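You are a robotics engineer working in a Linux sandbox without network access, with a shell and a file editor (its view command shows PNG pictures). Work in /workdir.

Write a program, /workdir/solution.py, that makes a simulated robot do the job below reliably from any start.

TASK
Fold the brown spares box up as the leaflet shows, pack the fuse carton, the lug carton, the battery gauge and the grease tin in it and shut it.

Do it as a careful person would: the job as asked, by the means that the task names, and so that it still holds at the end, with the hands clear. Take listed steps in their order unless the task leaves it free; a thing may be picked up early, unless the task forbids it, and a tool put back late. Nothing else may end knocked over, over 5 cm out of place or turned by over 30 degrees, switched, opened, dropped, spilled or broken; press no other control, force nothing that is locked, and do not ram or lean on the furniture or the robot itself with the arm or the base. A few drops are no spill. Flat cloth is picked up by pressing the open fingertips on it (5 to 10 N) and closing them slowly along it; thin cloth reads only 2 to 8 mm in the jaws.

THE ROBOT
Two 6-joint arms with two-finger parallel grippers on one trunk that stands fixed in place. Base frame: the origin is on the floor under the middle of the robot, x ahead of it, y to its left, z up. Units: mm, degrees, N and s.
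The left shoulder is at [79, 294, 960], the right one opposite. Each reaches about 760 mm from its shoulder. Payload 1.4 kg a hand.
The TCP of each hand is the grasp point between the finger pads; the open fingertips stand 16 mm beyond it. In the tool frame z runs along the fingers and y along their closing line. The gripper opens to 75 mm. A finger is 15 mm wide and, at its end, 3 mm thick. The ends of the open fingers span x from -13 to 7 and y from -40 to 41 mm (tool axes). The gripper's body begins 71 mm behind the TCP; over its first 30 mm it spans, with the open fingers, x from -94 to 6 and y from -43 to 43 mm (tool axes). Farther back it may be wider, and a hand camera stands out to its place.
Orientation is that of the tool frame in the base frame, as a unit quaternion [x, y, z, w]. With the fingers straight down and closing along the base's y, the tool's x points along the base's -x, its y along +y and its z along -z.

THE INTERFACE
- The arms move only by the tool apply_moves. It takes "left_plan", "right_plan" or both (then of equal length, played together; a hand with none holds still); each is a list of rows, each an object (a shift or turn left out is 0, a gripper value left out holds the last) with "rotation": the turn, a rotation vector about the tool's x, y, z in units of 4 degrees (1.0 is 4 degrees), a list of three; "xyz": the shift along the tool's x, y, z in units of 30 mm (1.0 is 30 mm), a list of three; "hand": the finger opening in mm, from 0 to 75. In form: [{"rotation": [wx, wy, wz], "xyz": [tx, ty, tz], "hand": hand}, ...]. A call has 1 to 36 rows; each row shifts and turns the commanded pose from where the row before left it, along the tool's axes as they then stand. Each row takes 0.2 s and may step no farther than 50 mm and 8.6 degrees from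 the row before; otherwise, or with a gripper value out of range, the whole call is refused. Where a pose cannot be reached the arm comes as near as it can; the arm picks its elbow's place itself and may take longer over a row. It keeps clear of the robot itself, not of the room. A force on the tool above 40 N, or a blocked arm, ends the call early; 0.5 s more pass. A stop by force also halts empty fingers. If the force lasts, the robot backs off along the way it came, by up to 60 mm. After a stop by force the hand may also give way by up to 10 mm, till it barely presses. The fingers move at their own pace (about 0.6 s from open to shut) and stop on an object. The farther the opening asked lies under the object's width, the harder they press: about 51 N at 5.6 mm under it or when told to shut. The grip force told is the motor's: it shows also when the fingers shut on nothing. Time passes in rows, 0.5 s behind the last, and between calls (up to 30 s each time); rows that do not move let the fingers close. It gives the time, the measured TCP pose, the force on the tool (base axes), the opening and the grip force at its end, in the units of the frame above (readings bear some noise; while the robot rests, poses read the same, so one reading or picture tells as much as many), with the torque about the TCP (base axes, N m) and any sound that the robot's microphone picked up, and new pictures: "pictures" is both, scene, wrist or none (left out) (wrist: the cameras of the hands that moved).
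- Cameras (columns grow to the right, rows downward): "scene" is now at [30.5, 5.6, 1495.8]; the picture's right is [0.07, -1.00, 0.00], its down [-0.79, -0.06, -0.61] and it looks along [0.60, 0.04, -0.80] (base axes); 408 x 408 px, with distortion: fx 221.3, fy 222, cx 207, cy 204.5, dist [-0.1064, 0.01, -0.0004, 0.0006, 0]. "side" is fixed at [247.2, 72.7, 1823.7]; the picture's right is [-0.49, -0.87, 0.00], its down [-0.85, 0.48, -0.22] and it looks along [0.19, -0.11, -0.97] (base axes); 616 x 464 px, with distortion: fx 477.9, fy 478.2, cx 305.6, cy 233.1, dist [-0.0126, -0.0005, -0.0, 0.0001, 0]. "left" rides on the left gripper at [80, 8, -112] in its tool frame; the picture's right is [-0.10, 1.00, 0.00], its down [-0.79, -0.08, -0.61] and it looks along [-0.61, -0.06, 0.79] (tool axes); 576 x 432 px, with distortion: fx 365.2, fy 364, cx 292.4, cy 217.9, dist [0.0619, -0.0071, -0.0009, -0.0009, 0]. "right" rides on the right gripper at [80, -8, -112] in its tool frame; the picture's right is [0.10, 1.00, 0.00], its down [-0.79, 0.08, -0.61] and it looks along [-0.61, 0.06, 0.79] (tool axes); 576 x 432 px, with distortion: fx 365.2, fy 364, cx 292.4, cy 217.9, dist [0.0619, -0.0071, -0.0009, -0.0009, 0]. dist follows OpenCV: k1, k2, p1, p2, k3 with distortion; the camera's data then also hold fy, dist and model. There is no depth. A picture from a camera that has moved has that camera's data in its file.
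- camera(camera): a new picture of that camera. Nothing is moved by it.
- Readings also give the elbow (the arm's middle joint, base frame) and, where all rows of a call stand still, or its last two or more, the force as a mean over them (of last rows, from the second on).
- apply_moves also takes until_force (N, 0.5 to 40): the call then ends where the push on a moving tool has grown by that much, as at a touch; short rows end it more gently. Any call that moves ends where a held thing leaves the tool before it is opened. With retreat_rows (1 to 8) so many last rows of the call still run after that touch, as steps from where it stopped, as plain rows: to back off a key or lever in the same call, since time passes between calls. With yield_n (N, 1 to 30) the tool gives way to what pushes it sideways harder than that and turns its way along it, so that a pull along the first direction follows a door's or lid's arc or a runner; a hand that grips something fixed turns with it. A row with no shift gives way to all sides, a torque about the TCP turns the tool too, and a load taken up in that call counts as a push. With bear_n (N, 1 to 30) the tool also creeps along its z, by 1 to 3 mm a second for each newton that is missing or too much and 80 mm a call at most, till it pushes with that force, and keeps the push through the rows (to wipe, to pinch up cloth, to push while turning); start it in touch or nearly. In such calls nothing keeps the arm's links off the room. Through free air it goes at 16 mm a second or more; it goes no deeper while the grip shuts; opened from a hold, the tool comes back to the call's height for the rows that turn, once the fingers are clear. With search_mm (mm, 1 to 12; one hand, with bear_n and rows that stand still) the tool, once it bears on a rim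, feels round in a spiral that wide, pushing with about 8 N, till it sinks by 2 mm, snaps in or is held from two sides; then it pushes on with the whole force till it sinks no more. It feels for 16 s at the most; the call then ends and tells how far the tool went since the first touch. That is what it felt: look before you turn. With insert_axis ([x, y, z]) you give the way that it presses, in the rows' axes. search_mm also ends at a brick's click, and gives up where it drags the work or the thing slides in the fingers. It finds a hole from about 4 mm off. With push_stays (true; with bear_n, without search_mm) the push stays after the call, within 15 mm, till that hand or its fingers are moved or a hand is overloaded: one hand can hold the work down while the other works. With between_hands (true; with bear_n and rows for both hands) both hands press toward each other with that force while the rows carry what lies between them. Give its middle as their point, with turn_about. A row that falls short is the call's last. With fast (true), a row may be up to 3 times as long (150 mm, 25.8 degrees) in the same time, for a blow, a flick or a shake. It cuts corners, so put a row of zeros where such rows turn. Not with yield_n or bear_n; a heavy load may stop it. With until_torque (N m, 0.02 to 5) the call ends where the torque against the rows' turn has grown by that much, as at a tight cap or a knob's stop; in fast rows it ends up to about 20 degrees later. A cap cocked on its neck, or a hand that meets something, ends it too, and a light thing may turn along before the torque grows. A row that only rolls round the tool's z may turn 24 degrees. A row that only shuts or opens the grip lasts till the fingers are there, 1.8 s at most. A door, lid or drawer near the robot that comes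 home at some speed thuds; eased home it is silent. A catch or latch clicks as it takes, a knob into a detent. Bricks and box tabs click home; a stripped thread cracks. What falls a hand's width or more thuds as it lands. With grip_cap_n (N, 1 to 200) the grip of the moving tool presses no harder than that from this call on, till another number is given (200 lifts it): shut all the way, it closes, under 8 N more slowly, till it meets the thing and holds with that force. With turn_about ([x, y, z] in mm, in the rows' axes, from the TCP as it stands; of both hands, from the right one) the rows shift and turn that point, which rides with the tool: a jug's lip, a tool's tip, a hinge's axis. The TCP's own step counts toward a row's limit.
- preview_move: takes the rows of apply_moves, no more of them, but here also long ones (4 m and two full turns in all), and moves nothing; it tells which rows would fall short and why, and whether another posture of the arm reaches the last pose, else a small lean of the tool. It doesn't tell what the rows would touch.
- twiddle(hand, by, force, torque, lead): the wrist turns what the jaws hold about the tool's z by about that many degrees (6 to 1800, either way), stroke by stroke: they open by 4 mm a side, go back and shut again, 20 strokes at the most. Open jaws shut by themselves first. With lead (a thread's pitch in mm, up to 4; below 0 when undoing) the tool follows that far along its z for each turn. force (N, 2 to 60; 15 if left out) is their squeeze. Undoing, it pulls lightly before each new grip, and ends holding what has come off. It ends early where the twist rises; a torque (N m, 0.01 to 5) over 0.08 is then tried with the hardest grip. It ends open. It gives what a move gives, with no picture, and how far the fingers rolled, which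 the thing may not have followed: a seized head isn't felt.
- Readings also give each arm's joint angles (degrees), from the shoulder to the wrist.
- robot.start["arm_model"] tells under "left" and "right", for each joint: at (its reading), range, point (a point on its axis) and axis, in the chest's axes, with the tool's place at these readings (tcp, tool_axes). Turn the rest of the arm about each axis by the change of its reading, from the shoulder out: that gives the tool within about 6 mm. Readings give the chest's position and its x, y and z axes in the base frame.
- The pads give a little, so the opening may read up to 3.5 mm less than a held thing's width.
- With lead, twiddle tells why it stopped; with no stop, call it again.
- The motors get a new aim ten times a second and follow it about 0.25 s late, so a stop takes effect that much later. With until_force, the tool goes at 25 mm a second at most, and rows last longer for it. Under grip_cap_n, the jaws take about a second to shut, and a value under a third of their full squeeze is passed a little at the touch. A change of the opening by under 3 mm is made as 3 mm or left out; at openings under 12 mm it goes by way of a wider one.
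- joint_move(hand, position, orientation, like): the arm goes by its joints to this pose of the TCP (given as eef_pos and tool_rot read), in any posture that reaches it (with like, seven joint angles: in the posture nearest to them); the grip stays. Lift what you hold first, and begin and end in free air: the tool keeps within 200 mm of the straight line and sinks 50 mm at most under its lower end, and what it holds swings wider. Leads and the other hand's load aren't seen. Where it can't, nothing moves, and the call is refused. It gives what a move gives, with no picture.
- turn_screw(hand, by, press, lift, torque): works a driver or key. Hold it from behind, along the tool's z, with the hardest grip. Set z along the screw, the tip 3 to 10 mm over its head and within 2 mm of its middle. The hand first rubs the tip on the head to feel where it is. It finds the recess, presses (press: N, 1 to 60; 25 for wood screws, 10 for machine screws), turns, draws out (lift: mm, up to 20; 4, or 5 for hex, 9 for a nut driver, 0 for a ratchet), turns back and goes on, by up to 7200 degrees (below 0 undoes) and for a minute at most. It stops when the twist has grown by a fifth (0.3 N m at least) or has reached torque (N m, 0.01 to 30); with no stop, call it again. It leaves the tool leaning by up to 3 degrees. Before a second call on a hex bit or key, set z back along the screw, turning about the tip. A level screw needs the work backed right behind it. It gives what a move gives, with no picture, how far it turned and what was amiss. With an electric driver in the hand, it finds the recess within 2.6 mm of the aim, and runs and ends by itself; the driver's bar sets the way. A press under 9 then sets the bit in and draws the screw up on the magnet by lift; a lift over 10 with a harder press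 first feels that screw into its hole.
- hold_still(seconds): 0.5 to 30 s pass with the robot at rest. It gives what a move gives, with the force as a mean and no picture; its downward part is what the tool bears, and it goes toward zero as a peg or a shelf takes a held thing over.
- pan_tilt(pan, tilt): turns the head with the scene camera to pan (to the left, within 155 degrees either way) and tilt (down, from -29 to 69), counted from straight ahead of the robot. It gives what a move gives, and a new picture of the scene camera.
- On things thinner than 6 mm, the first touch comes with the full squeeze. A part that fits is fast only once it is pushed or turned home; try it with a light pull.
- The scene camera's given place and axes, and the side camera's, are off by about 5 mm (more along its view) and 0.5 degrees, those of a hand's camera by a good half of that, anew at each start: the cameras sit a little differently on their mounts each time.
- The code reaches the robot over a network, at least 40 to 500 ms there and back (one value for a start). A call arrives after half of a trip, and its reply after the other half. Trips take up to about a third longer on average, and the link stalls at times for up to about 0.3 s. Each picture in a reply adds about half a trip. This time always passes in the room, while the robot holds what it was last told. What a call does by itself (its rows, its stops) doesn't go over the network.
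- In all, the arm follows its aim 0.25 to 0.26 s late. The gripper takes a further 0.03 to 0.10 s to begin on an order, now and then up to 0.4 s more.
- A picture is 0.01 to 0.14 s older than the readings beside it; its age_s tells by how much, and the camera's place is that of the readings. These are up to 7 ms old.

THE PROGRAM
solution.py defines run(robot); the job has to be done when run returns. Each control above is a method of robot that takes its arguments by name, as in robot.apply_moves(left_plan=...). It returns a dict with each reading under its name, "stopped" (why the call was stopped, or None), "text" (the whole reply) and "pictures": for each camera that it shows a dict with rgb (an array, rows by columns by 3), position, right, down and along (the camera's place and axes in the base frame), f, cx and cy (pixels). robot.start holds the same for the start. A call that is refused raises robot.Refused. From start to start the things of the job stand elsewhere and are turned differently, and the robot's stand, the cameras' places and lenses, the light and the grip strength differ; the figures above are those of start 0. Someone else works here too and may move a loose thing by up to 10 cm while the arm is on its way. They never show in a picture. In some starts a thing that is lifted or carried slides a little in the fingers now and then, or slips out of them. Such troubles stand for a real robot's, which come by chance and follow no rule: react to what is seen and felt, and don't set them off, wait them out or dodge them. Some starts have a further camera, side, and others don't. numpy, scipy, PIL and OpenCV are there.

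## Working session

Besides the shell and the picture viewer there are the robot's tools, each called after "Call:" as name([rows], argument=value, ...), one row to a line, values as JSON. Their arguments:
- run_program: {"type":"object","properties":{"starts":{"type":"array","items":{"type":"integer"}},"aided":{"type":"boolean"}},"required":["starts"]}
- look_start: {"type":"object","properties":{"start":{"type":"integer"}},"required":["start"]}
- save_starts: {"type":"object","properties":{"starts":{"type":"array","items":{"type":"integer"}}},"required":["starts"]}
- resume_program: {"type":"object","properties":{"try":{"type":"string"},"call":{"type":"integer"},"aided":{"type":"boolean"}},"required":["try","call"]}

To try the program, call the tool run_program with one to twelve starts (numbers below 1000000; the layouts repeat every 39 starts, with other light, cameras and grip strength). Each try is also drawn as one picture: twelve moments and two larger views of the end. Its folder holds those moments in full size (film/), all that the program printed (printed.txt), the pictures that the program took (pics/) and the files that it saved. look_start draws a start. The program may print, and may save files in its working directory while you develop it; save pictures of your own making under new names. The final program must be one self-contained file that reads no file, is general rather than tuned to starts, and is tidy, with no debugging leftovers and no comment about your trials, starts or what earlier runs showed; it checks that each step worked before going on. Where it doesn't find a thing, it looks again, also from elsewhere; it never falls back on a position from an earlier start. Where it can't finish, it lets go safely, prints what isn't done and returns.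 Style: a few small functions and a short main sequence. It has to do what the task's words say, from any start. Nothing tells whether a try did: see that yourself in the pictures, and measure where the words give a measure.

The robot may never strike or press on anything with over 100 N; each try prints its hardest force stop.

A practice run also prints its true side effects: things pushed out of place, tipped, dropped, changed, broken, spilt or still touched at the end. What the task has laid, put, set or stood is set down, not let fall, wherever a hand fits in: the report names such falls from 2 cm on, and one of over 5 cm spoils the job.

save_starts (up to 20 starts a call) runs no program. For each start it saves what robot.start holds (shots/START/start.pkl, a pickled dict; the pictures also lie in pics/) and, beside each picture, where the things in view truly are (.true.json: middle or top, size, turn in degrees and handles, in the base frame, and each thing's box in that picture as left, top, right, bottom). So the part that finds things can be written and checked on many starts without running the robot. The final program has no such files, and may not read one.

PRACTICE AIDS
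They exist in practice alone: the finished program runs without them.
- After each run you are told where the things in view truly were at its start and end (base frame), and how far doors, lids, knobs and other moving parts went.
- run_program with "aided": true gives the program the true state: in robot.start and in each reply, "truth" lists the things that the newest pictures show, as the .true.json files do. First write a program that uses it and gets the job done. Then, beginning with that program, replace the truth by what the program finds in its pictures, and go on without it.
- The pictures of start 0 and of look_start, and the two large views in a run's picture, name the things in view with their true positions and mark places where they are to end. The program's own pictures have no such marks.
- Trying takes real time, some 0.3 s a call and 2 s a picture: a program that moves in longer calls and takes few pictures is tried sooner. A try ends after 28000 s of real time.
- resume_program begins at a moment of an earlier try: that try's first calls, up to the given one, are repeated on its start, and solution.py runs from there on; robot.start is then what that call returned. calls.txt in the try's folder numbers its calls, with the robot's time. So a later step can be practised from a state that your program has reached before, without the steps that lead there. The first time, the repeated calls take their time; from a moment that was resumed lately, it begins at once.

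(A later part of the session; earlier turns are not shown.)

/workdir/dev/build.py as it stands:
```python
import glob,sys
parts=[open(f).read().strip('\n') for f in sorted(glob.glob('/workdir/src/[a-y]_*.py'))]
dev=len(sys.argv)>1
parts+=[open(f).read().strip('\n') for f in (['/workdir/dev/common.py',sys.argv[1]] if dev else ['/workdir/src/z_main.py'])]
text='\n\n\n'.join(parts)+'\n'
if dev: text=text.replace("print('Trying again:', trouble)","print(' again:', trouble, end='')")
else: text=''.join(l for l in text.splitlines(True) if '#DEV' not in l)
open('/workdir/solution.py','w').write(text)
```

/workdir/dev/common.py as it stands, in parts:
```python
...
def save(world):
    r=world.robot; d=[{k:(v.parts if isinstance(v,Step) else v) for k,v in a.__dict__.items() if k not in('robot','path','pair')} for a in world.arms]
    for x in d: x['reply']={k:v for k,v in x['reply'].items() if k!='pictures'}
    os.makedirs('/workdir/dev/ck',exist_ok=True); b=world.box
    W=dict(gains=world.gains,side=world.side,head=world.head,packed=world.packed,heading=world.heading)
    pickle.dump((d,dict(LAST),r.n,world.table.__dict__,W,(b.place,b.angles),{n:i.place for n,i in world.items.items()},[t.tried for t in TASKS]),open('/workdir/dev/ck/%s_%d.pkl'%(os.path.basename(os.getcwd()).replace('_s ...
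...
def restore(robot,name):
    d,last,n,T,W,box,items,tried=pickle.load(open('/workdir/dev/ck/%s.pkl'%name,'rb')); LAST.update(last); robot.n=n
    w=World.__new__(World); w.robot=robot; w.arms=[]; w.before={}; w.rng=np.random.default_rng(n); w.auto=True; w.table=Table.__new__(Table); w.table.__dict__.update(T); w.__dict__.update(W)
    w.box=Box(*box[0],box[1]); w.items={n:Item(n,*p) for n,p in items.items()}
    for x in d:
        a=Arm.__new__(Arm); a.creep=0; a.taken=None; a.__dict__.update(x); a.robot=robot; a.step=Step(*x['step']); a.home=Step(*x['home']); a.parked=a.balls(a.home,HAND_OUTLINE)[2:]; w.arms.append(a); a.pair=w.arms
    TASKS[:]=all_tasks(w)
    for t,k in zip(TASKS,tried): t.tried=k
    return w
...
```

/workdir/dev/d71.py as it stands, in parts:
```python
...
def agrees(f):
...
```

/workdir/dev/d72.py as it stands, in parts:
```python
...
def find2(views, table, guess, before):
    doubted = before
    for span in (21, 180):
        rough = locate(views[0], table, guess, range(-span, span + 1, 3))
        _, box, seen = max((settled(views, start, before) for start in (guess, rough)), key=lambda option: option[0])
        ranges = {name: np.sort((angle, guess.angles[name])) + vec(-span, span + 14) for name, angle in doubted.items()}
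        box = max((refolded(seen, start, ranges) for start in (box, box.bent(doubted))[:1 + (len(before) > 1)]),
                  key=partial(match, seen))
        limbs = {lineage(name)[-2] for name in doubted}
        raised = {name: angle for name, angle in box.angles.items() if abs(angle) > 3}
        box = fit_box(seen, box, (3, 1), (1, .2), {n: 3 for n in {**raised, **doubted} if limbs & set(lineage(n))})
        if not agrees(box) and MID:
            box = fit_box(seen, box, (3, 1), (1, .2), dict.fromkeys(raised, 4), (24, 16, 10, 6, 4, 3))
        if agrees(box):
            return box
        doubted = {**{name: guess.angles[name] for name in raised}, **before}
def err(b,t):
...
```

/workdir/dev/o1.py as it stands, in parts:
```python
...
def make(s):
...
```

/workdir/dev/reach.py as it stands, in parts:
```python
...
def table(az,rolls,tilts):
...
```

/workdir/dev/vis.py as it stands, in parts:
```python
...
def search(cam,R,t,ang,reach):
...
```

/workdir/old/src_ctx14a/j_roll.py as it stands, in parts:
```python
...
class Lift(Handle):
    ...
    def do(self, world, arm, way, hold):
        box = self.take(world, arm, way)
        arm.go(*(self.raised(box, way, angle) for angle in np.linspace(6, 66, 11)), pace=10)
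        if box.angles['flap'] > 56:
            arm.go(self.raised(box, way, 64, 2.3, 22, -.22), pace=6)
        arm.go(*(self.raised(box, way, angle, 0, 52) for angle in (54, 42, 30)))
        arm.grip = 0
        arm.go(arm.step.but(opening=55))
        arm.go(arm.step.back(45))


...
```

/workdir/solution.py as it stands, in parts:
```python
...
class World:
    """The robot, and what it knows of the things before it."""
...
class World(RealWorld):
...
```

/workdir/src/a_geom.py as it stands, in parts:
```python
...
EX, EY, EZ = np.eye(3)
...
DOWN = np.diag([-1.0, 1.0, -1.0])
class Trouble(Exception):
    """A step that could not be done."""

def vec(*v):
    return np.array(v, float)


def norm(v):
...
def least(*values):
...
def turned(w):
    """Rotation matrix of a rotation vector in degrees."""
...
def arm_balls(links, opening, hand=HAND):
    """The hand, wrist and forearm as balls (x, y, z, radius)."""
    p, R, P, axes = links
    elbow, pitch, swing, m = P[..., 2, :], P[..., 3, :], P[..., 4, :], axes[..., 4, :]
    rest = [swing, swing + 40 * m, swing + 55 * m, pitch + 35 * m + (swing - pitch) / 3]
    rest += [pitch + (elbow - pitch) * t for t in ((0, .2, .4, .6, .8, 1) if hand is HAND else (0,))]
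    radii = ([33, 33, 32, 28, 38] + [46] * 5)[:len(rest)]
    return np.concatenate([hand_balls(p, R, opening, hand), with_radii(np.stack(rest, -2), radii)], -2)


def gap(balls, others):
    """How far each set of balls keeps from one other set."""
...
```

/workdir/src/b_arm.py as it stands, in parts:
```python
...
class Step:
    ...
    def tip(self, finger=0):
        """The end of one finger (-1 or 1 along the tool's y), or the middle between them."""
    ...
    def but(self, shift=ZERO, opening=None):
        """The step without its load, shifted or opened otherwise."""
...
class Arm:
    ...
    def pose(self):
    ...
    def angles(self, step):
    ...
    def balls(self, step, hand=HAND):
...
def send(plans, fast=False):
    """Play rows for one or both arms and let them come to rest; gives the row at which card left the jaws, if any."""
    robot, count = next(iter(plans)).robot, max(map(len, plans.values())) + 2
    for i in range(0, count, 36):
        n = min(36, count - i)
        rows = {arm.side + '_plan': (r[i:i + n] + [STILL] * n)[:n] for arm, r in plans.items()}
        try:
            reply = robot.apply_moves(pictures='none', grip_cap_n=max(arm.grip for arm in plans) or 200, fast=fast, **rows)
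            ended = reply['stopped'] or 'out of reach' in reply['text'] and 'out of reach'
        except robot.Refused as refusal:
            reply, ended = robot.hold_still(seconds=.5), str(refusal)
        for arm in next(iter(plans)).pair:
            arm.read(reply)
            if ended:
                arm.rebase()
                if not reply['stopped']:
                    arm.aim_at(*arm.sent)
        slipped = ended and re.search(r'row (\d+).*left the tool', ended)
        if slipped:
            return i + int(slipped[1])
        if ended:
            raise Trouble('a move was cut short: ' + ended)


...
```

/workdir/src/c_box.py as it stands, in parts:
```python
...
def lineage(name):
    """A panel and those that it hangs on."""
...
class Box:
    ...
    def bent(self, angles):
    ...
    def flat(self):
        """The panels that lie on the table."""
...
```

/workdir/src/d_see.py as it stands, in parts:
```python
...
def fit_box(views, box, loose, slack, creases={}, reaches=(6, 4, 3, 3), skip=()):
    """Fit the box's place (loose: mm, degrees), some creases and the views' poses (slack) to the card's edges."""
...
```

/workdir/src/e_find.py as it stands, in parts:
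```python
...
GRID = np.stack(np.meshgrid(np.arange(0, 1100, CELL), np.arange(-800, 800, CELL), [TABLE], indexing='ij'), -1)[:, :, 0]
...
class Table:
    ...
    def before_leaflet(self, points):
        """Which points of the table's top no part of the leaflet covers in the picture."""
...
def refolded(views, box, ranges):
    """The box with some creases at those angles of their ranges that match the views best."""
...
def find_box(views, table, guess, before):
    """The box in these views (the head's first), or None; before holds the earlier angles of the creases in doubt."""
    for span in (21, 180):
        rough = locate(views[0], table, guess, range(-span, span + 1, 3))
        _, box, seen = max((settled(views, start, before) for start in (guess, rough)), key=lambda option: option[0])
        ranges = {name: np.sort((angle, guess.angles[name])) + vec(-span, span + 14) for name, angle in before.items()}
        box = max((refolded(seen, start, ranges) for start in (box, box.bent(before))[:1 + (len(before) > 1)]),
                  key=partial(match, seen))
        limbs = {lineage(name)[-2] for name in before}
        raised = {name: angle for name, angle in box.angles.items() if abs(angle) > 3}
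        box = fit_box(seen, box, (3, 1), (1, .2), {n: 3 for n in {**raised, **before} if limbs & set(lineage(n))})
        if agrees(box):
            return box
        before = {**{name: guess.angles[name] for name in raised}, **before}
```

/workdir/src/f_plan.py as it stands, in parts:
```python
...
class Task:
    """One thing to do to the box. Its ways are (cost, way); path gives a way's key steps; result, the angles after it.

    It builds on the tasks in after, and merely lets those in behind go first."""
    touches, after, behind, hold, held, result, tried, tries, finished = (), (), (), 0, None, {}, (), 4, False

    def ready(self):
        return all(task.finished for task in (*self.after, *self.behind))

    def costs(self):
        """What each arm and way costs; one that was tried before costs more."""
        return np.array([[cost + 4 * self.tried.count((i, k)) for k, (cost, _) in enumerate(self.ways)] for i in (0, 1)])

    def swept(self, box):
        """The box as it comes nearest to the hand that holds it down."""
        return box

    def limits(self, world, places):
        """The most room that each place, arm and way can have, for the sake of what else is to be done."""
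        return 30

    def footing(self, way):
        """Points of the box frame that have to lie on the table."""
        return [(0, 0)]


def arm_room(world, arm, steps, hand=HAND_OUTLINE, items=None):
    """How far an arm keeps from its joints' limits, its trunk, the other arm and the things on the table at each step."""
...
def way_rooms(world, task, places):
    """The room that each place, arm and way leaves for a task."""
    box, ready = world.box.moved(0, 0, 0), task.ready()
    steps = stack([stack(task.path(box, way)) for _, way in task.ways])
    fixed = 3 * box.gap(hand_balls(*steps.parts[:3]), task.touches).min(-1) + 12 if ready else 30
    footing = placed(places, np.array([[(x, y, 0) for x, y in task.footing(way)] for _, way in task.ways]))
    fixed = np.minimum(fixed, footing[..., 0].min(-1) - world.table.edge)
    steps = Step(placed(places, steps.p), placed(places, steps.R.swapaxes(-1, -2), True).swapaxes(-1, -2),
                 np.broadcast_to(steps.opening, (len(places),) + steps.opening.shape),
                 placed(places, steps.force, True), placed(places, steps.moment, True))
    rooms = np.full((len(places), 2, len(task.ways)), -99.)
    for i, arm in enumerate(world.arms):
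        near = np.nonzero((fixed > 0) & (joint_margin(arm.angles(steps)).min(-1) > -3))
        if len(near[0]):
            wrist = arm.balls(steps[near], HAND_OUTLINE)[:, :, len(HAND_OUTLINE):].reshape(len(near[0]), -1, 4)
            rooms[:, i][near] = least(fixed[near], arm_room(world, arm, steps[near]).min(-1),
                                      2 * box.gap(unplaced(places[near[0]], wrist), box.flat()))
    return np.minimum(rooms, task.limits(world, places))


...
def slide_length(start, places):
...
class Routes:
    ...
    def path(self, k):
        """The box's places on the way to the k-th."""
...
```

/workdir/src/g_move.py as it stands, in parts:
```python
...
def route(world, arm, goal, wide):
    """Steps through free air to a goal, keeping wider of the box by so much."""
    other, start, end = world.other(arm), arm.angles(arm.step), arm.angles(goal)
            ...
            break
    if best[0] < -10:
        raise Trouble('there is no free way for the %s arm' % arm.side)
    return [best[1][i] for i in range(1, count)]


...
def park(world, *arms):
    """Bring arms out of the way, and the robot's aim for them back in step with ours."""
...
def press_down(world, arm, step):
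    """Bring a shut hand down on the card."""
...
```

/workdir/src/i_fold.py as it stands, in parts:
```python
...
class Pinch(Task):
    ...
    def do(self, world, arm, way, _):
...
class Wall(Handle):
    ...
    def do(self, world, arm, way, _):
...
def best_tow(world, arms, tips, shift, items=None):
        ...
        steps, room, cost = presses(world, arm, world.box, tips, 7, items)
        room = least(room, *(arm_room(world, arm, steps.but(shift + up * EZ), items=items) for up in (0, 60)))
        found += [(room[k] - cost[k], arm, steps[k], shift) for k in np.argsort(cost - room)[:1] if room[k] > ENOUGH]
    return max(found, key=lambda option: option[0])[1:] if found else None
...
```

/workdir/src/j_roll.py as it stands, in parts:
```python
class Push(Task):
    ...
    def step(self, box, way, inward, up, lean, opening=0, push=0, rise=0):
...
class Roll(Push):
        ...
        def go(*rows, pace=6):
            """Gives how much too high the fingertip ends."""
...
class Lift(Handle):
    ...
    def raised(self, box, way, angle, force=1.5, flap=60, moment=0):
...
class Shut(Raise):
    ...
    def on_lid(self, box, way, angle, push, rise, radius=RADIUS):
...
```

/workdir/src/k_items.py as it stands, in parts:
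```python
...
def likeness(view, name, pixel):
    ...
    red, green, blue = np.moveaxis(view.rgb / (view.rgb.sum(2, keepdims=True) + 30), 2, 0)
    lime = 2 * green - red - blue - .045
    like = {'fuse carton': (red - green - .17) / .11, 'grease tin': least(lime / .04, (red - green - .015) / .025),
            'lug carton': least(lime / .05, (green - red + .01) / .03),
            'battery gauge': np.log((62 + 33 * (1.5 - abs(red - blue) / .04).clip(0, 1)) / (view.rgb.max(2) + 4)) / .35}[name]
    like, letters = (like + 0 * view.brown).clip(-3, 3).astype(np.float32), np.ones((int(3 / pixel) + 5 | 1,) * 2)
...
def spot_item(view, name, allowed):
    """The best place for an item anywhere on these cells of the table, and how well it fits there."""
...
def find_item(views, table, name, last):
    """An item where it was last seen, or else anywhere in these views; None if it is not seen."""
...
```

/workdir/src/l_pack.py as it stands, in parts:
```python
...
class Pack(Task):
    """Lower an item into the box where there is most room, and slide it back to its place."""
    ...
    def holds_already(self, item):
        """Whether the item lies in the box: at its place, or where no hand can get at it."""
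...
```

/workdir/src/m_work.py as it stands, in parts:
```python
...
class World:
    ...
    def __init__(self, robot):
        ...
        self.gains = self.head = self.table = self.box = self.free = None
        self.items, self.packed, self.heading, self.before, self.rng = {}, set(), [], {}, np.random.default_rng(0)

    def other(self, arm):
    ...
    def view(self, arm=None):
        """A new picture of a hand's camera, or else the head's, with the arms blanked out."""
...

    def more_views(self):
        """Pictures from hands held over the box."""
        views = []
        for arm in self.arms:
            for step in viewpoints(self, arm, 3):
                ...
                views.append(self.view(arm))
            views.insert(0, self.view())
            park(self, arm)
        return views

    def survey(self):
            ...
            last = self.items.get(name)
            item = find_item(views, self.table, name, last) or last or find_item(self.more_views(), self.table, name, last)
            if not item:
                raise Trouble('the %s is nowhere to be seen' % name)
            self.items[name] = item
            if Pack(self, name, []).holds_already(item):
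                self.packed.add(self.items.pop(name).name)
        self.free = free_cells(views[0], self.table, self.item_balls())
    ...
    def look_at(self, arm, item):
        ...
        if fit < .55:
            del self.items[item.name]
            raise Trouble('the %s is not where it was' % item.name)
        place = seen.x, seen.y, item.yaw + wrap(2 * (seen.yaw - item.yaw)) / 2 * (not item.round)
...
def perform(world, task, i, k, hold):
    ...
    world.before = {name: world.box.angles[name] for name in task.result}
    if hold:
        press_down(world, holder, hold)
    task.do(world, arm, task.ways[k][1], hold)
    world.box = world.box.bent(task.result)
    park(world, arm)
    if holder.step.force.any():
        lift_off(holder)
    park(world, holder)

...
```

```bash
cd /workdir; cp -r src /tmp/src_094; cat > /tmp/e.py <<'EOF'
import sys; sys.path.insert(0,'/workdir/dev'); from ed import *
# gauge colour
sub('k_items.py',"""    lime = 2 * green - red - blue - .045
""","""    lime = 2 * green - red - blue - .045
    dark = np.log((62 + 33 * (1.5 - abs(red - blue) / .04).clip(0, 1)) / (view.rgb.max(2) + 4))
""")
sub('k_items.py',"""'battery gauge': np.log((62 + 33 * (1.5 - abs(red - blue) / .04).clip(0, 1)) / (view.rgb.max(2) + 4)) / .35}[name]""",
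"""'battery gauge': least(dark / .35, (.05 - lime) / .03, (.11 - red + blue) / .04)}[name]""")
# search
sub('m_work.py',"""    def more_views(self):
        \"\"\"Pictures from hands held over the box.\"\"\"
        views = []
""","""    def search(self, name):
        \"\"\"An item that is not in plain view, looked for with the hands held over the box.\"\"\"
        views, allowed = [], self.table.before_leaflet(GRID)
""")
sub('m_work.py',"""            views.insert(0, self.view())
            park(self, arm)
        return views
""","""            views.append(self.view())
            park(self, arm)
        for place in self.missed:
            allowed &= norm(GRID[..., :2] - place) > 50
        item, fit = max((spot_item(view, name, allowed) for view in views), key=lambda option: option[1])
        if fit < .45:
            raise Trouble('the %s is nowhere to be seen' % name)
        return item
""")
sub('m_work.py',"""            item = find_item(views, self.table, name, last) or last or find_item(self.more_views(), self.table, name, last)
            if not item:
                raise Trouble('the %s is nowhere to be seen' % name)
            self.items[name] = item
            if Pack(self, name, []).holds_already(item):
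""","""            self.items[name] = find_item(views, self.table, name, last) or last or self.search(name)
            if Pack(self, name, []).holds_already(self.items[name]):
""")
sub('m_work.py',"""            del self.items[item.name]
""","""            self.missed.append(self.items.pop(item.name).place[:2])
""")
sub('m_work.py',"""        self.items, self.packed, self.heading, self.before, self.rng = {}, set(), [], {}, np.random.default_rng(0)
""","""        self.items, self.packed, self.missed = {}, set(), []
        self.heading, self.before, self.rng = [], {}, np.random.default_rng(0)
""")
# blocked ways
sub('a_geom.py',"""def vec(*v):""","""class Blocked(Trouble):
    \"\"\"A move that an arm could not make.\"\"\"


def vec(*v):""")
sub('b_arm.py',"raise Trouble('a move was cut short","raise Blocked('a move was cut short")
sub('g_move.py',"raise Trouble('there is no free way","raise Blocked('there is no free way")
sub('m_work.py',"""    if hold:
        press_down(world, holder, hold)
    task.do(world, arm, task.ways[k][1], hold)
""","""    try:
        if hold:
            press_down(world, holder, hold)
        task.do(world, arm, task.ways[k][1], hold)
    except Blocked:
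        task.blocked += ((i, k, vec(*world.box.place)),)
        raise
""")
sub('f_plan.py',"""    touches, after, behind, hold, held, result, tried, tries, finished = (), (), (), 0, None, {}, (), 4, False
""","""    touches, after, behind, hold, held, result = (), (), (), 0, None, {}
    tried, blocked, tries, finished = (), (), 6, False
""")
sub('f_plan.py',"""    return np.minimum(rooms, task.limits(world, places))
""","""    for i, k, place in task.blocked:
        rooms[slide_length(place, places) < 40, i, k] = -99
    return np.minimum(rooms, task.limits(world, places))
""")
sub('a_geom.py',"radii = ([33, 33, 32, 28, 38] + [46] * 5)[:len(rest)]","radii = [33, 33, 32, 28, 38, 46, 46, 52, 64, 72][:len(rest)]")
# box after a knock
sub('e_find.py',"""    for span in (21, 180):
        rough""","""    doubted = before
    for span in (21, 180):
        rough""")
sub('e_find.py',"for name, angle in before.items()}\n        box = max((refolded(seen, start, ranges) for start in (box, box.bent(before))[:1 + (len(before) > 1)]),",
"for name, angle in doubted.items()}\n        box = max((refolded(seen, start, ranges) for start in (box, box.bent(before))[:1 + (len(before) > 1)]),")
sub('e_find.py',"limbs = {lineage(name)[-2] for name in before}","limbs = {lineage(name)[-2] for name in doubted}")
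sub('e_find.py',"""{n: 3 for n in {**raised, **before} if limbs & set(lineage(n))})
        if agrees(box):
            return box
        before = {**{name: guess.angles[name] for name in raised}, **before}""",
"""{n: 3 for n in {**raised, **doubted} if limbs & set(lineage(n))})
        if not agrees(box):
            box = fit_box(seen, box, (3, 1), (1, .2), dict.fromkeys(raised, 4), (24, 16, 10, 6, 4, 3))
        if agrees(box):
            return box
        doubted = {**{n: guess.angles[n] for n in raised if guess.angles['inner'] < 60 or 'back' in lineage(n)}, **before}""")
# tow
sub('i_fold.py',"""        room = least(room, *(arm_room(world, arm, steps.but(shift + up * EZ), items=items) for up in (0, 60)))
""","""        for end in (steps.but(shift), steps.but(shift + 60 * EZ)):
            room = least(room, arm_room(world, arm, end, items=items),
                         30 if items is None else world.box.gap(arm.balls(end)[:, ::2], world.box.flat()))
""")
EOF
python3 /tmp/e.py; sed -i "s/w.before={}; w.rng/w.missed=[]; w.before={}; w.rng/" dev/common.py; grep -n "more_views\|tries" src/*.py dev/o1.py | head -20; cat src/j_roll.py
```

```text
src/f_plan.py:14:    tried, blocked, tries, finished = (), (), 6, False
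src/g_move.py:9:    for tries, spread in ((1, 0), (30, .6), (40, 1.2), (60, 2.2)):
src/g_move.py:10:        bends = spread * rng.normal(size=(2, tries, 1, 6)) * vec(8, 8, 8, 12, 12, 25)
src/g_move.py:13:        openings = np.tile(arm.step.opening + s[:, 0] * (goal.opening - arm.step.opening), (tries, 1))
src/h_cal.py:3:def viewpoints(world, arm, count, tries=5000):
src/h_cal.py:6:    R = turned(turned(rng.uniform(0, 360, (tries, 1)) * EZ)[..., 0] * rng.uniform(0, 42, (tries, 1))) @ DOWN
src/h_cal.py:7:    R = R @ turned(rng.uniform(0, 360, (tries, 1)) * EZ)
src/h_cal.py:8:    p = box.t + rng.uniform((-170, -210, 80), (170, 330, 160), (tries, 3)) @ box.R.T
src/h_cal.py:9:    steps = Step(p, R, np.full(tries, 75.), 0 * p, 0 * p)
src/i_fold.py:16:    inset, squeeze, press, roll, ease, learning, tries = 5, 20, 14, 49, 0, .8, 14
src/j_roll.py:346:            self.jammed, self.tries = True, 0
src/m_work.py:167:    if not pending or any(len(task.tried) >= task.tries for task in pending):
class Push(Task):
    """Push panels up and over with one fingertip, while the other hand holds the base down.

    A row is the fingertip's place (inward from the base's crease, up), the hand's outward lean, its opening,
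    and its force (inward, up)."""
    ways = [(.15 * abs(tilt) + .1 * abs(x), (x, outer, tilt))
            for x in (0, 25, -25) for outer in (1, -1) for tilt in (0, 15, -15)]

    def step(self, box, way, inward, up, lean, opening=0, push=0, rise=0):
        x, outer, tilt = way
        out, tip = box.way(0, self.end), box.at(x, self.end * (76.5 - inward), up)
        return with_tip(tip, astride(out, outer, tilt, -lean), opening, -outer).pushing(rise * EZ - push * out, tip)


def slope(angle):
    """A direction (inward, up), counted from straight out over the flat blank."""
    return vec(-cosd(angle), sind(angle))


def springy(rest):
    """By how many degrees a crease gives before it takes a new set."""
    return .56 * rest + 17


def crease_moment(rest, angle):
    """In N mm, for one of the long creases."""
    return 240 * np.clip((angle - rest) / springy(rest), 0, 1)


class Roll(Push):
    """The front wall goes up, and its top and the inner wall over the ears, till the tabs click home."""
    hold, end, result = 15, -1, {'front': 90, 'top': 81, 'inner': 99, ('front ear', 1): 90, ('front ear', -1): 90}
    touches = 'base', *result
    # the angles of front wall, top and inner wall; the fingertip's depth past the edge, the lean and the opening
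    RISE = (12, 0, 0, 18, 25, 0), (30, 0, 0, 19, 25, 0), (50, 0, 0, 19, 22, 10), (70, 0, 0, 18, 18, 30), (86, 0, 0, 17, 14, 44)
    OVER = ((90, 42, 10, 14, 12, 48), (90, 55, 13, 14, 10, 48), (90, 69, 16, 14, 10, 48),
            (89, 84, 18, 13, 8, 48), (88, 90, 31, 12, 4, 44), (88, 90, 48, 11, -2, 44))

    def __init__(self, after):
        self.after = after

    def __str__(self):
        return 'rolling the front wall over'

    def done(self, box):
        return box.angles['front'] > 80 and box.angles['top'] + box.angles['inner'] > 120

    def row(self, rests, front, top, inner, depth, lean, opening):
        knee = 48.2 * slope(front)
        edge = knee + 6.7 * slope(front + top) + 46.6 * slope(front + top + inner)
        face = max(front + top + inner, 99 - lean)
        tip = edge - depth * slope(face) - 3 * slope(face + 90)
        levers = np.array([(-y, x) for x, y in (tip if face > 99 - lean else edge) - np.array([(0, 0), knee])])
        against_ears = np.interp(top + inner, (85, 120), (40, 0))
        force = np.linalg.solve(-levers, (crease_moment(rests[0], front) + against_ears, crease_moment(rests[1], top)))
        return tip[0], max(4, tip[1] + HALF), lean, opening, *force

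    def rows(self, box):
        rests = vec(*(box.angles[name] for name in ('front', 'top', 'inner'))) if self.ready() else vec(0, 19, 0)
        inward, up = self.row(rests, *np.maximum(rests, (0, 10, 0)), 18, 25, 0)[:2]
        rows = [(inward - 20, up + 45, 25), (inward - 20, up + 6, 25), (inward - 18, up, 25), (inward, up, 25, 0, .7)]
        for state in [state for state in self.RISE if state[0] > rests[0]] + list(self.OVER):
            share = min(.65, .43 + rests[1] / 90, crease_moment(rests[0], state[0]) / 260)
            loaded = np.minimum(rests + springy(rests) * share * vec(0, 1, .8), 90)
            rows.append(self.row(rests, *np.maximum(state[:3], loaded), *state[3:]))
        return rows

    def path(self, box, way):
        rows = self.rows(box)
        return [self.step(box, way, *row) for row in rows[:1] + rows[:1:-2][::-1] + [(10, 17, -22, 18, 3, -12), (12, 75, 0, 35)]]

    def footing(self, way):
        return [(way[0], y) for y in (-200, 0, 70)]

    def holds(self, box, way):
        return [(way[0] + x, y) for y in (25, 45) for x in (0, 25, -25)]

    def do(self, world, arm, way, hold):
        box = approach(world, arm, self.path(world.box, way)[0])
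        rows, world.before = self.rows(box), {'front': 51, 'top': 48, 'inner': 8}

        def go(*rows, pace=6):
            """Gives how much too high the fingertip ends."""
            arm.go(*(self.step(box, way, *row) for row in rows), pace=pace)
            rprobe(world, arm, box, way)  #DEV
            return (arm.pose().tip(-way[1]) - arm.step.tip(-way[1]))[2]
        go(rows[1], pace=15)
        if go(*rows[2:-5]) < -13 or go(*rows[-5:]) > 12:
            world.box = box.bent({'front': 48, 'top': 20, 'inner': 2})
            raise Trouble('the inner wall did not go over the ears')
        arm.clicked = False
        for _ in range(6):
            with suppress(Trouble):
                world.other(arm).go(hold)
                self.click(arm, go)
            arm.grip = 0
            if arm.clicked:
                world.before = {}
                break
        go((12, 17, -20, 35))
        go((12, 75, 0, 35), pace=12)

    def click(self, arm, go):
        """Squeeze the inner wall up to the front wall, then roll the fingers so that its tabs go down into the base."""
        go((12, 19, -16, 28, 2, -2))
        arm.grip = 50
        go(*[(10, 19, -16, 15, 3, -1)] * 3, (10, 19, 2, 15, 3, -1), pace=14)
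        if arm.width < 14 and not arm.clicked:
            up = 17 + np.clip(go((10, 17, -10, 15, 3, -4)) - 2, 0, 10)
            go((10, up, -10, 15, 3, -12), (10, up, -22, 18, 3, -12), pace=4)
            for arm.grip in (25, 14):
                go(*[(10, up, -22, 18, 3, -12)] * 3)


class Lift(Handle):
    """Raise the lid off the table by its flap."""
    hold = 10

    def __init__(self, after, behind):
        super().__init__('flap', 0, after)
        self.behind, self.touches, self.result = behind, ['flap'], {'back': 19, 'lid': 0, 'flap': 46}

    def __str__(self):
        return 'raising the lid'

    def done(self, box):
        return box.angles['back'] + box.angles['lid'] > 14

    def raised(self, box, way, angle, force=1.5, flap=60, moment=0):
        box = box.bent({'back': .85 * angle, 'lid': .15 * angle})
        return self.step(box, way, flap, 3).pushing(force * box.way(0, 0, 1, 'lid'), moment=moment * box.way(1, 0))

    def path(self, box, way):
        return super().path(box, way)[::2] + [self.raised(box, way, angle) for angle in (35, 66)]

    def swept(self, box):
        return box.bent({'back': 56, 'lid': 10, 'flap': 60})

    def holds(self, box, way):
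        return [(x, y) for y in (30, 0, -25) for x in (0, 45, -45)]

    def do(self, world, arm, way, hold):
        box = self.take(world, arm, way)
        for angles in (np.linspace(6, 48, 8), (54, 60, 66)):
            arm.go(*(self.raised(box, way, angle) for angle in angles), pace=10)
            print(' lift', ((arm.pose().tip() - arm.step.tip()) @ box.R @ turned(angles[-1] * EX)).round(), end='')  #DEV
        if box.angles['flap'] > 56:
            arm.go(self.raised(box, way, 64, 2.3, 22, -.22), pace=6)
        arm.go(*(self.raised(box, way, angle, 0, 52) for angle in (54, 42, 30)))
        arm.grip = 0
        arm.go(arm.step.but(opening=55))
        arm.go(arm.step.back(45))


def by_ridge(back, lid, angle, along):
    """A fingertip's place (inward, up) against a face that leaves the ridge of lid and flap at this angle."""
    return vec(0, HALF) + 48.1 * slope(back) + 143 * slope(back + lid) + along * slope(angle) - 3 * slope(angle + 90)


class Raise(Push):
    """Push the lid on till the back wall stands."""
    hold, end, expected, farthest, result = 10, 1, (20, 0), 116, {'back': 40, 'lid': 8}
    touches = 'back', 'lid', 'flap'
    # the lid's angle from the table, and the hand's lean
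    STATES = (40, 45), (62, 40), (84, 32), (102, 25), (116, 25)

    def __init__(self, after):
        self.after = after

    def __str__(self):
        return 'raising the back wall'

    def done(self, box):
        return box.angles['back'] > 32

    def rests(self, box):
        return vec(box.angles['back'], box.angles['lid']) if self.ready() else vec(*self.expected)

    def creases(self, box, angle):
        """How the back wall and the lid share an angle when the lid is pushed."""
        rests = self.rests(box)
        gives = springy(rests) * (1, .8)
        back = min(90, angle - rests[1] - gives[1] * np.clip((angle - rests.sum()) / gives.sum(), 0, 1))
        return back, angle - back

    def row(self, box, angle, lean, force=0):
        """The fingertip 20 mm under the ridge, pushing square to the lid."""
        tip = by_ridge(*self.creases(box, angle), max(angle, 105 - lean), -20)
        return *tip, lean, 0, *force * slope(max(angle, 50) + 90)

    def rows(self, box):
        rest = self.rests(box).sum()
        inward, up, lean = self.row(box, rest, np.interp(rest, *zip(*self.STATES)))[:3]
        return [(inward - 55, up + 30, lean), (inward - 30, up, lean), (inward, up, lean, 0, .7, 0)] + [
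            self.row(box, *state, 1.6) for state in self.STATES if state[0] > rest + 8]

    def path(self, box, way):
        return [self.step(box, way, *row) for row in self.rows(box)]

    def swept(self, box):
        return box.bent(dict(zip(('back', 'lid'), self.creases(box, self.farthest))))

    def holds(self, box, way):
        return [(x, y) for y in (-10, 2, -22) for x in (0, 40, -40)]

    def push(self, world, arm, way):
        box = approach(world, arm, self.path(world.box, way)[0])
        arm.go(*Raise.path(self, box, way), pace=8)
        return box

    def do(self, world, arm, way, hold):
        box = self.push(world, arm, way)
        arm.go(*(self.step(box, way, *self.row(box, *state)) for state in self.STATES[3:0:-1]))
        arm.go(arm.step.but(box.way(0, 45, 15)))


class Tuck(Push):
    """An upright finger bends the flap of the lowered lid by its edge, till that stands inside the front wall."""
    end, touches, lid, FLAPS = 1, list(PANELS), 152, (30, 60, 74, 86, 97)
    ways = [(.15 * abs(tilt), (0, outer, tilt)) for outer in (1, -1) for tilt in (0, 15, -15, 30, -30)]

    def at(self, box, way, flap):
        flap = max(flap, box.angles['flap'])
        inward, up = by_ridge(89, self.lid - 89, self.lid + flap, 39.4)
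        force = .72 * crease_moment(box.angles['flap'], flap) / 39.4 / max(.5, -sind(self.lid + flap))
        return self.step(box, way, inward, max(up - 22, 58), -6, 0, -force)

    def path(self, box, way):
        steps = [self.at(box, way, flap) for flap in self.FLAPS]
        return [steps[0].but(box.way(0, -30, 40)), steps[0].but(box.way(0, -14))] + steps


class Shut(Raise):
    """Bring the lid down with a fingertip on its middle, and press it home while the other hand tucks the flap in."""
    touches = 'back', 'lid', 'flap', 'top', 'inner', 'front', ('wing', 1), ('wing', -1)
    ways = [way for way in Push.ways if not way[1][0]]
    expected, farthest, held, result, jammed = (40, 7), 125, -5, {'back': 88, 'lid': 93, 'flap': 86}, False
    # the lid's angle, and the force on it (inward, up) that bends its crease from RADIUS off
    DOWN, RADIUS = {116: (3, -1.5), 125: (2.2, -3.5), 140: (1.5, -2.6), Tuck.lid: (1, -2.3)}, 67

    def __str__(self):
        return 'shutting the lid'

    def done(self, box):
        return box.angles['back'] + box.angles['lid'] > 170 and not self.jammed

    def on_lid(self, box, way, angle, push, rise, radius=RADIUS):
        tip = by_ridge(*self.creases(box, angle), angle, radius - 143)
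        return self.step(box, way, *tip, np.interp(angle, (125, 155), (25, 38)), 0, push, rise)

    def lowered(self, box, way, angle, radius=RADIUS):
        load = crease_moment(self.rests(box)[1], self.creases(box, angle)[1]) / 240 * self.RADIUS / radius
        return self.on_lid(box, way, angle, *(load * np.interp(angle, list(self.DOWN), f) for f in zip(*self.DOWN.values())), radius)

    def path(self, box, way):
        return super().path(box, way) + [self.lowered(box, way, angle) for angle in self.DOWN] + [
            self.on_lid(box, way, *row) for row in ((Tuck.lid, 5, -7), (174, 5, -13), (182, 2, -16))]

    def limits(self, world, places):
        return way_rooms(world, Tuck(), places).max(2)[:, ::-1, None]

    def holds(self, box, way):
        return [(x, y, 19) for y in (-24, -36) for x in (-32, 32, -46, 46)]

    def tucking_way(self, world, arm, anchor):
        tuck, i = Tuck(), world.arms.index(arm)
        near = [apart(arm, stack(tuck.path(world.box, way)), world.other(arm), anchor).min() for _, way in tuck.ways]
        rooms = np.minimum(way_rooms(world, tuck, vec(*world.box.place)[None])[0, i], np.add(near, 12))
        return tuck.ways[np.argmax(rooms - tuck.costs()[i])][1]

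    def felt(self, box, arm):
        """The lid's angle by the fingertip on it, and how far that is from the lid's crease."""
        back = self.creases(box, Tuck.lid)[0]
        _, y, z = (arm.pose().tip() - box.bent({'back': back}).at(0, 124.6, HALF, 'back')) @ box.R
        return 180 - np.degrees(np.arctan2(z, -y)), np.clip(np.hypot(y, z), 45, 80)

    def lower(self, world, box, arm, way):
        """Bring the lid to the angle for tucking; the other hand's camera follows the box, which may slide."""
        aim = self.felt(box, arm)[0]
        for _ in range(6):
            world.box = box.bent(dict(zip(('back', 'lid'), self.creases(box, self.felt(box, arm)[0]))))
            box = box.moved(*world.look(world.other(arm)).place)
            angle, radius = self.felt(box, arm)
            probe(world, arm, box, way[1], world.other(arm), vec(angle, radius))  #DEV
            if abs(angle - Tuck.lid) < 4:
                break
            aim = min(aim + min(15, Tuck.lid - angle), 166)
            arm.go(self.lowered(box, way, aim, radius), pace=6)
        return box, radius

    def tuck(self, box, arm, way, radius, helper, steps):
        """The hands squeeze lid and flap together, and the lid goes down; gives whether the flap's edge went in."""
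        trim, start, lag = ZERO, arm.step, arm.pose().tip() - arm.step.tip()

        def squeeze(step, lid, down, further=0):
            force = (step.force + .17 * trim) @ box.R[:, 1]
            play({arm: [lid.but().pushing(box.way(0, -1 - .7 * force, -min(17, down * self.RADIUS / radius + .7 * force)))],
                  helper: [step.but(trim).pushing(step.force + .4 * min(6, down - 3) * EZ)]}, 4)
            slid, high = ((arm.pose().tip() - arm.step.tip() - lag) @ box.R)[1:]
            short = (step.tip() - helper.pose().tip()) @ box.R + (further + slid - np.clip(slid, -2, 3)) * EY
            probe(WORLD, arm, box, way[1], helper, np.r_[short, slid, high, force])  #DEV
            return short, high
        helper.go(*steps[1:3], pace=8)
        for step in steps[3:]:
            trim = trim - (trim @ box.R[:, 1]) * box.R[:, 1] / 2
            for _ in range(6):
                short, _ = squeeze(step, start, 2.3)
                enough = short[1] < (2 if step is steps[-1] else 7)
                trim = trim + box.way(0, np.clip(short[1], -5, 7 * (not enough)), np.clip(short[2], -5, 5))
                if enough:
                    break
        for k in range(7):
            short, high = squeeze(step, self.on_lid(box, way, 174, 0, 0, radius), 9 + k * .7, k)
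            if high < 6 * radius / self.RADIUS:
                play({arm: [self.on_lid(box, way, 174, 2, -10, radius)], helper: [helper.step.but(box.way(0, -8, 4))]}, 5)
                return True
            trim = trim + box.way(0, np.clip(short[1] + 1.2, 0, 6))
        play({arm: [start], helper: [step]}, 4)
        helper.go(*steps[-2:0:-1], pace=8)
        return False

    def do(self, world, arm, way, hold):
        globals()['WORLD'] = world  #DEV
        box, helper = self.push(world, arm, way), world.other(arm)
        arm.go(*(self.lowered(box, way, angle) for angle in (116, 125)), pace=6)
        helper.go(helper.step.but(), pace=4)
        helper.go(helper.step.back(55))
        world.box = self.swept(box)
        helper_way = self.tucking_way(world, helper, self.path(box, way)[-3])
        travel(world, helper, Tuck().path(box, helper_way)[0])
        for _ in range(2):
            box, radius = self.lower(world, box, arm, way)
            steps = Tuck().path(box, helper_way)
            inside = self.tuck(box, arm, way, radius, helper, steps)
            helper.go(steps[0])
            if inside:
                break
        else:
            park(world, helper)
            arm.go(*(self.lowered(box, way, angle, radius).but() for angle in (140, 125, 116)), pace=8)
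            world.box = box.bent({'back': 50, 'lid': 35})
            raise Trouble('the flap did not go in')
        arm.go(*[self.on_lid(box, way, 182, 2, -16, radius)] * 4, pace=4)
        probe(world, arm, box, way[1], helper, vec(*self.felt(box, arm)))  #DEV
        if self.felt(box, arm)[0] < 174:
            self.jammed, self.tries = True, 0
        park(world, helper)
        lift_off(arm)
```

```bash
cd /workdir; cat > /tmp/e.py <<'EOF'
import sys; sys.path.insert(0,'/workdir/dev'); from ed import *
sub('j_roll.py',"""        for angles in (np.linspace(6, 48, 8), (54, 60, 66)):
            arm.go(*(self.raised(box, way, angle) for angle in angles), pace=10)
            print(' lift', ((arm.pose().tip() - arm.step.tip()) @ box.R @ turned(angles[-1] * EX)).round(), end='')  #DEV
""","""        arm.go(*(self.raised(box, way, angle) for angle in np.linspace(6, 66, 11)), pace=10)
""")
sub('j_roll.py',"""        return self.on_lid(box, way, angle, *(load * np.interp(angle, list(self.DOWN), f) for f in zip(*self.DOWN.values())), radius)
""","""        push, rise = (load * np.interp(angle, list(self.DOWN), forces) for forces in zip(*self.DOWN.values()))
        return self.on_lid(box, way, angle, push, rise, radius)
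""")
EOF
python3 /tmp/e.py; cat src/c_box.py src/h_cal.py; python3 dev/build.py; python3 dev/lint.py
```

```text
# ---------------------------------------------------------------- the box
# Box frame: origin on the table under the middle of the base, lid toward +y, front wall toward -y.

HALF = 1.5


def make_panels():
    """name: (parent, hinge point, hinge axis, outline when flat)"""
    def both(*pts):
        return list(pts) + [(-x, y) for x, y in pts[::-1]]
    panels = {'base': (None, (0, 0), (1, 0), both((96.5, -76.5), (96.5, 76.5))),
              'front': ('base', (0, -76.5), (-1, 0), both((96.5, -124.7), (96.5, -76.5))),
              'top': ('front', (0, -124.7), (-1, 0), both((92.9, -131.4), (92.9, -124.7))),
              'inner': ('top', (0, -131.4), (-1, 0), both((90, -178), (92.8, -131.4))),
              'back': ('base', (0, 76.5), (1, 0), both((96, 76.5), (96, 124.6))),
              'lid': ('back', (0, 124.6), (1, 0), both((92, 124.6), (92, 267.6))),
              'flap': ('lid', (0, 267.6), (1, 0), both((86, 267.6), (75, 307)))}
    for s in (1, -1):
        for name, parent, hinge, axis, outline in (
                ('side', 'base', (96.5, 0), (0, -s), [(96.5, -73.3), (144.5, -73.3), (144.5, 73.3), (96.5, 73.3)]),
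                ('front ear', ('side', s), (120, -73.3), (-1, 0),
                 [(99.5, -133.5), (132, -133.5), (142.5, -115), (142.5, -73.3), (99.5, -73.3)]),
                ('back ear', ('side', s), (120, 73.3), (1, 0),
                 [(99.5, 73.3), (142.5, 73.3), (142.5, 109), (132, 127.5), (99.5, 127.5)]),
                ('wing', 'lid', (92, 211), (0, -s),
                 [(92, 130.5), (103.5, 135.5), (115, 146), (124.3, 160.8), (131, 176), (131, 246), (92, 260)])):
            panels[name, s] = (parent, (s * hinge[0], hinge[1]), axis, [(s * x, y) for x, y in outline[::s]])
    return {name: (parent, vec(*hinge, HALF), vec(*axis, 0), np.array([(x, y, HALF) for x, y in outline]))
            for name, (parent, hinge, axis, outline) in panels.items()}


PANELS = make_panels()
AREAS = {name: cv2.contourArea(panel[3][:, :2].astype(np.float32)) for name, panel in PANELS.items()}


def lineage(name):
    """A panel and those that it hangs on."""
    return [name] + lineage(PANELS[name][0]) if name else []


def title(name):
    return name if isinstance(name, str) else ('right ' if name[1] > 0 else 'left ') + name[0]


def make_edges(step=4):
    """Points along the panels' edges (panel number, place, way out), and the lines that bound each panel."""
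    found, bounds = [], np.tile(vec(0, 0, -1), (len(PANELS), 7, 1))
    for k, (name, (_, _, _, outline)) in enumerate(PANELS.items()):
        for i, (a, b) in enumerate(zip(outline, np.roll(outline, -1, 0))):
            out, n = unit(cross(b - a, EZ)), max(1, int((norm(b - a) - 3) / step))
            bounds[k, i] = *out[:2], -out @ a
            for p in a + unit(b - a) * (1.5 + (np.arange(n)[:, None] + .5) / n * (norm(b - a) - 3)):
                tab = abs(abs(p[0]) - 52.5) if name == 'inner' and i == 3 else 99
                if not 15.5 < tab < 19.5:
                    found.append((k, *(p + out * 2.7 * (tab < 16)), *out))
    for s in (1, -1):
        for x in np.arange(37, 70, step):
            found += [(0, s * x, -73.5, HALF, 0, 1, 0), (0, s * x, -68.5, HALF, 0, -1, 0)]
        found += [(0, s * 34, -71, HALF, s, 0, 0), (0, s * 72, -71, HALF, -s, 0, 0)]
    found = np.array(found)
    return found[:, 0].astype(int), found[:, 1:4], found[:, 4:], bounds


EDGE_PANEL, EDGE_AT, EDGE_OUT, BOUNDS = make_edges()


class Box:
    """Where the box lies and how far each crease is folded (degrees)."""

    def __init__(self, x, y, yaw, angles=()):
        self.x, self.y, self.yaw = self.place = x, y, yaw
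        self.t, self.R = vec(x, y, TABLE), turned(yaw * EZ)
        self.angles = {**dict.fromkeys(PANELS, 0), **dict(angles)}
        self.frames = {None: (self.R, self.t)}
        for name, (parent, hinge, axis, _) in PANELS.items():
            Q, (R, t) = turned(axis * self.angles[name]), self.frames[parent]
            self.frames[name] = (R @ Q, t + R @ (hinge - Q @ hinge))
        del self.frames[None]
        self.turns, self.shifts = map(np.array, zip(*self.frames.values()))

    def moved(self, x, y, yaw):
        return Box(x, y, yaw, self.angles)

    def bent(self, angles):
        return Box(*self.place, {**self.angles, **angles})

    def at(self, x, y, z=0, panel='base'):
        """Where a point of the flat blank now is."""
        R, t = self.frames[panel]
        return t + R @ vec(x, y, z)

    def spots(self, places):
        """Points on top of the base, or of what lies on it."""
        return np.array([self.at(*place) + 2 * HALF * EZ for place in places])

    def way(self, x, y, z=0, panel='base'):
        return self.frames[panel][0] @ vec(x, y, z)

    def outline(self, name):
        R, t = self.frames[name]
        return PANELS[name][3] @ R.T + t

    def flat(self):
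        """The panels that lie on the table."""
        return [name for name in PANELS if self.outline(name)[:, 2].max() < TABLE + 9]

    def corners(self):
        return np.vstack([self.outline(name) for name in PANELS])

    def edges(self):
        R = self.turns[EDGE_PANEL]
        return apply(R, EDGE_AT) + self.shifts[EDGE_PANEL], apply(R, EDGE_OUT), R[:, :, 2]

    def beyond(self, eye, points):
        """How far behind each point the line of sight first meets card."""
        origin, rays = (eye - self.shifts)[:, None] @ self.turns, unit(points - eye) @ self.turns
        far = (HALF - origin[..., 2]) / (rays[..., 2] + 1e-12)
        hit = (origin + far[..., None] * rays) * (1, 1, 0) + EZ
        inside = ((BOUNDS @ hit.swapaxes(1, 2)).max(1) < 0) & (far > 0)
        inside[0] &= (abs(abs(hit[0, :, 0]) - 53) > 19) | (abs(hit[0, :, 1] + 71) > 2.5)
        return np.where(inside, far, np.inf).min(0) - norm(points - eye)

    def contours(self, eye, table_edge=-np.inf):
        """Which edge points are seen against the table, and which against the floor or other card."""
        P, out, _ = self.edges()
        behind = np.minimum(self.beyond(eye, P + 2 * out), self.beyond(eye, P + 4 * out))
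        shown = (self.beyond(eye, P - 2 * out) > -2) & (behind > 8)
        on_table = eye[0] + (P[:, 0] - eye[0]) * (eye[2] - TABLE) / (eye[2] - P[:, 2]) > table_edge
        return shown & (behind == np.inf) & on_table, shown & ((behind < np.inf) | ~on_table)

    def loose_ears(self):
        """The back ears that are folded in and not yet held by the back wall; one that is brushed open bars that wall."""
        return [('back ear', s) for s in (1, -1) if self.angles['back ear', s] > 45 and self.angles['back'] < 30]

    def gap(self, balls, skip=()):
        """How far each set of balls (x, y, z, radius) keeps from the card."""
        found = np.full(balls.shape[:-2], 999.)
        for name, (R, t) in self.frames.items():
            if name not in skip:
                outline, flat = PANELS[name][3], (balls[..., :3] - t) @ R
                far = norm(flat - flat.clip(outline.min(0), outline.max(0)))
                found = np.minimum(found, (far - balls[..., 3]).min(-1, initial=999) - HALF)
        return found
# ---------------------------------------------------------------- calibration on the flat blank

def viewpoints(world, arm, count, tries=5000):
    """Varied poses from which the hand's camera sees much of the blank's outline."""
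    rng, box, P = np.random.default_rng(0), world.box, world.box.edges()[0][world.box.contours(ROOTS['left'])[0]][::2]
    R = turned(turned(rng.uniform(0, 360, (tries, 1)) * EZ)[..., 0] * rng.uniform(0, 42, (tries, 1))) @ DOWN
    R = R @ turned(rng.uniform(0, 360, (tries, 1)) * EZ)
    p = box.t + rng.uniform((-170, -210, 80), (170, 330, 160), (tries, 3)) @ box.R.T
    steps = Step(p, R, np.full(tries, 75.), 0 * p, 0 * p)
    steps = steps[arm_room(world, arm, steps) > 22]
    Y = (P - (steps.p + steps.R @ arm.camera[1])[:, None]) @ steps.R @ arm.camera[0]
    seen = (abs(Y[..., 0]) < .72 * Y[..., 2]) & (abs(Y[..., 1] + .3 * Y[..., 2]) < .25 * Y[..., 2]) & (Y[..., 2] < 380)
    balls, other = arm.balls(steps, HAND_OUTLINE), world.other(arm)
    free = ((balls[..., 2] - balls[..., 3]).min(-1) > TABLE + 55) & (gap(balls, other.balls(other.step)) > 70)
    free &= box.gap(balls) > 50
    found = [k for k in np.nonzero(free & (seen.sum(1) > 35))[0] if np.linalg.eigvalsh(np.cov(P[seen[k], :2].T))[0] > 400]
    if len(found) < count:
        raise Trouble('the blank is out of reach')
    steps, merit = steps[found], seen[found].sum(1) / 5
    q = arm.angles(steps) * vec(2, 2, 2, 1, 1, .6)
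    far, chosen = norm(q[:, None] - q), [merit.argmax()]
    while len(chosen) < count:
        chosen.append(np.argmax(far[chosen].min(0) + merit))
    order = [chosen.pop(0)]
    while chosen:
        order.append(chosen.pop(np.argmin(far[order[-1], chosen])))
    return [steps[k] for k in order]


def sighting(view, box, rough):
    """A view's true pose, found from the flat blank, with its weight matrix; None if too little fits."""
    view.place()
    if rough:
        rough_match(view, box)
    fit = fit_box([view], box, (0, 0), (15, 5), reaches=(14, 10, 6, 4, 3, 3))
    spread = fit.doubt[3:, 3:] + np.diag(np.repeat((.6, .15), 3) ** 2)
    return (view, view.R, view.t, np.linalg.cholesky(np.linalg.inv(spread)).T) if fit.support > 55 else None


def adjust(arm, sightings, tips=None):
    """Fit an arm's joint offsets, give, camera mount and root to the sightings; gives the median misfit."""
    spread = np.r_[.7, 1, 1, 3, 3, 3, 0, .03, .05, .1, .1, 0, 3, 3, 3, .4, .4, .4, 12, 8, 5]

    def misfit(x):
        arm.offset, flex, arm.mount, shift = np.split(x * spread, (6, 12, 18))
        arm.flex, arm.root, r = FLEX + flex, ROOTS[arm.side] + shift, [x]
        for view, R, t, W in sightings:
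            Q, p = view.modelled()
            r.append(W @ np.r_[p - t, turn_of(Q @ R.T)])
        if tips is not None:
            r.append((sightings[0][0].tip_pixels() - tips).ravel() / 1.2)
        return np.concatenate(r)
    x = least_squares(misfit, np.zeros(len(spread)), loss='soft_l1', f_scale=2, max_nfev=15).x
    return np.median(abs(misfit(x)[len(x):])) if sightings else np.inf


def calibrate(world, arm):
    """Learn where an arm truly is from its camera's views of the flat blank."""
    box, views, sightings, lags = world.box, [], [], []
    for step in viewpoints(world, arm, 12):
        try:
            travel(world, arm, step)
        except Trouble:
            continue
        views.append(HandView(arm))
        lags.append(arm.q - arm.wish + arm.droop)
        arm.droop = np.mean(lags, axis=0)
        sightings += filter(None, [sighting(views[-1], box, rough=True)])
        adjust(arm, sightings)
        arm.step = Step(*chain(arm.root, arm.aim + arm.joint_error(arm.aim, 0, 0))[:2], 75)
    park(world, arm)
    for rough in (True, False):
        sightings = list(filter(None, (sighting(view, box, rough) for view in views)))
        misfit = adjust(arm, sightings, fingertips(views) if sightings else None)
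    return misfit if len(sightings) > 5 else np.inf
undefined []
unused ['run']
attrs set()
long []
```

```bash
cd /workdir; cp solution.py /tmp/sol_095.py; cp -r src /tmp/src_095
```

```text
(no output)
```

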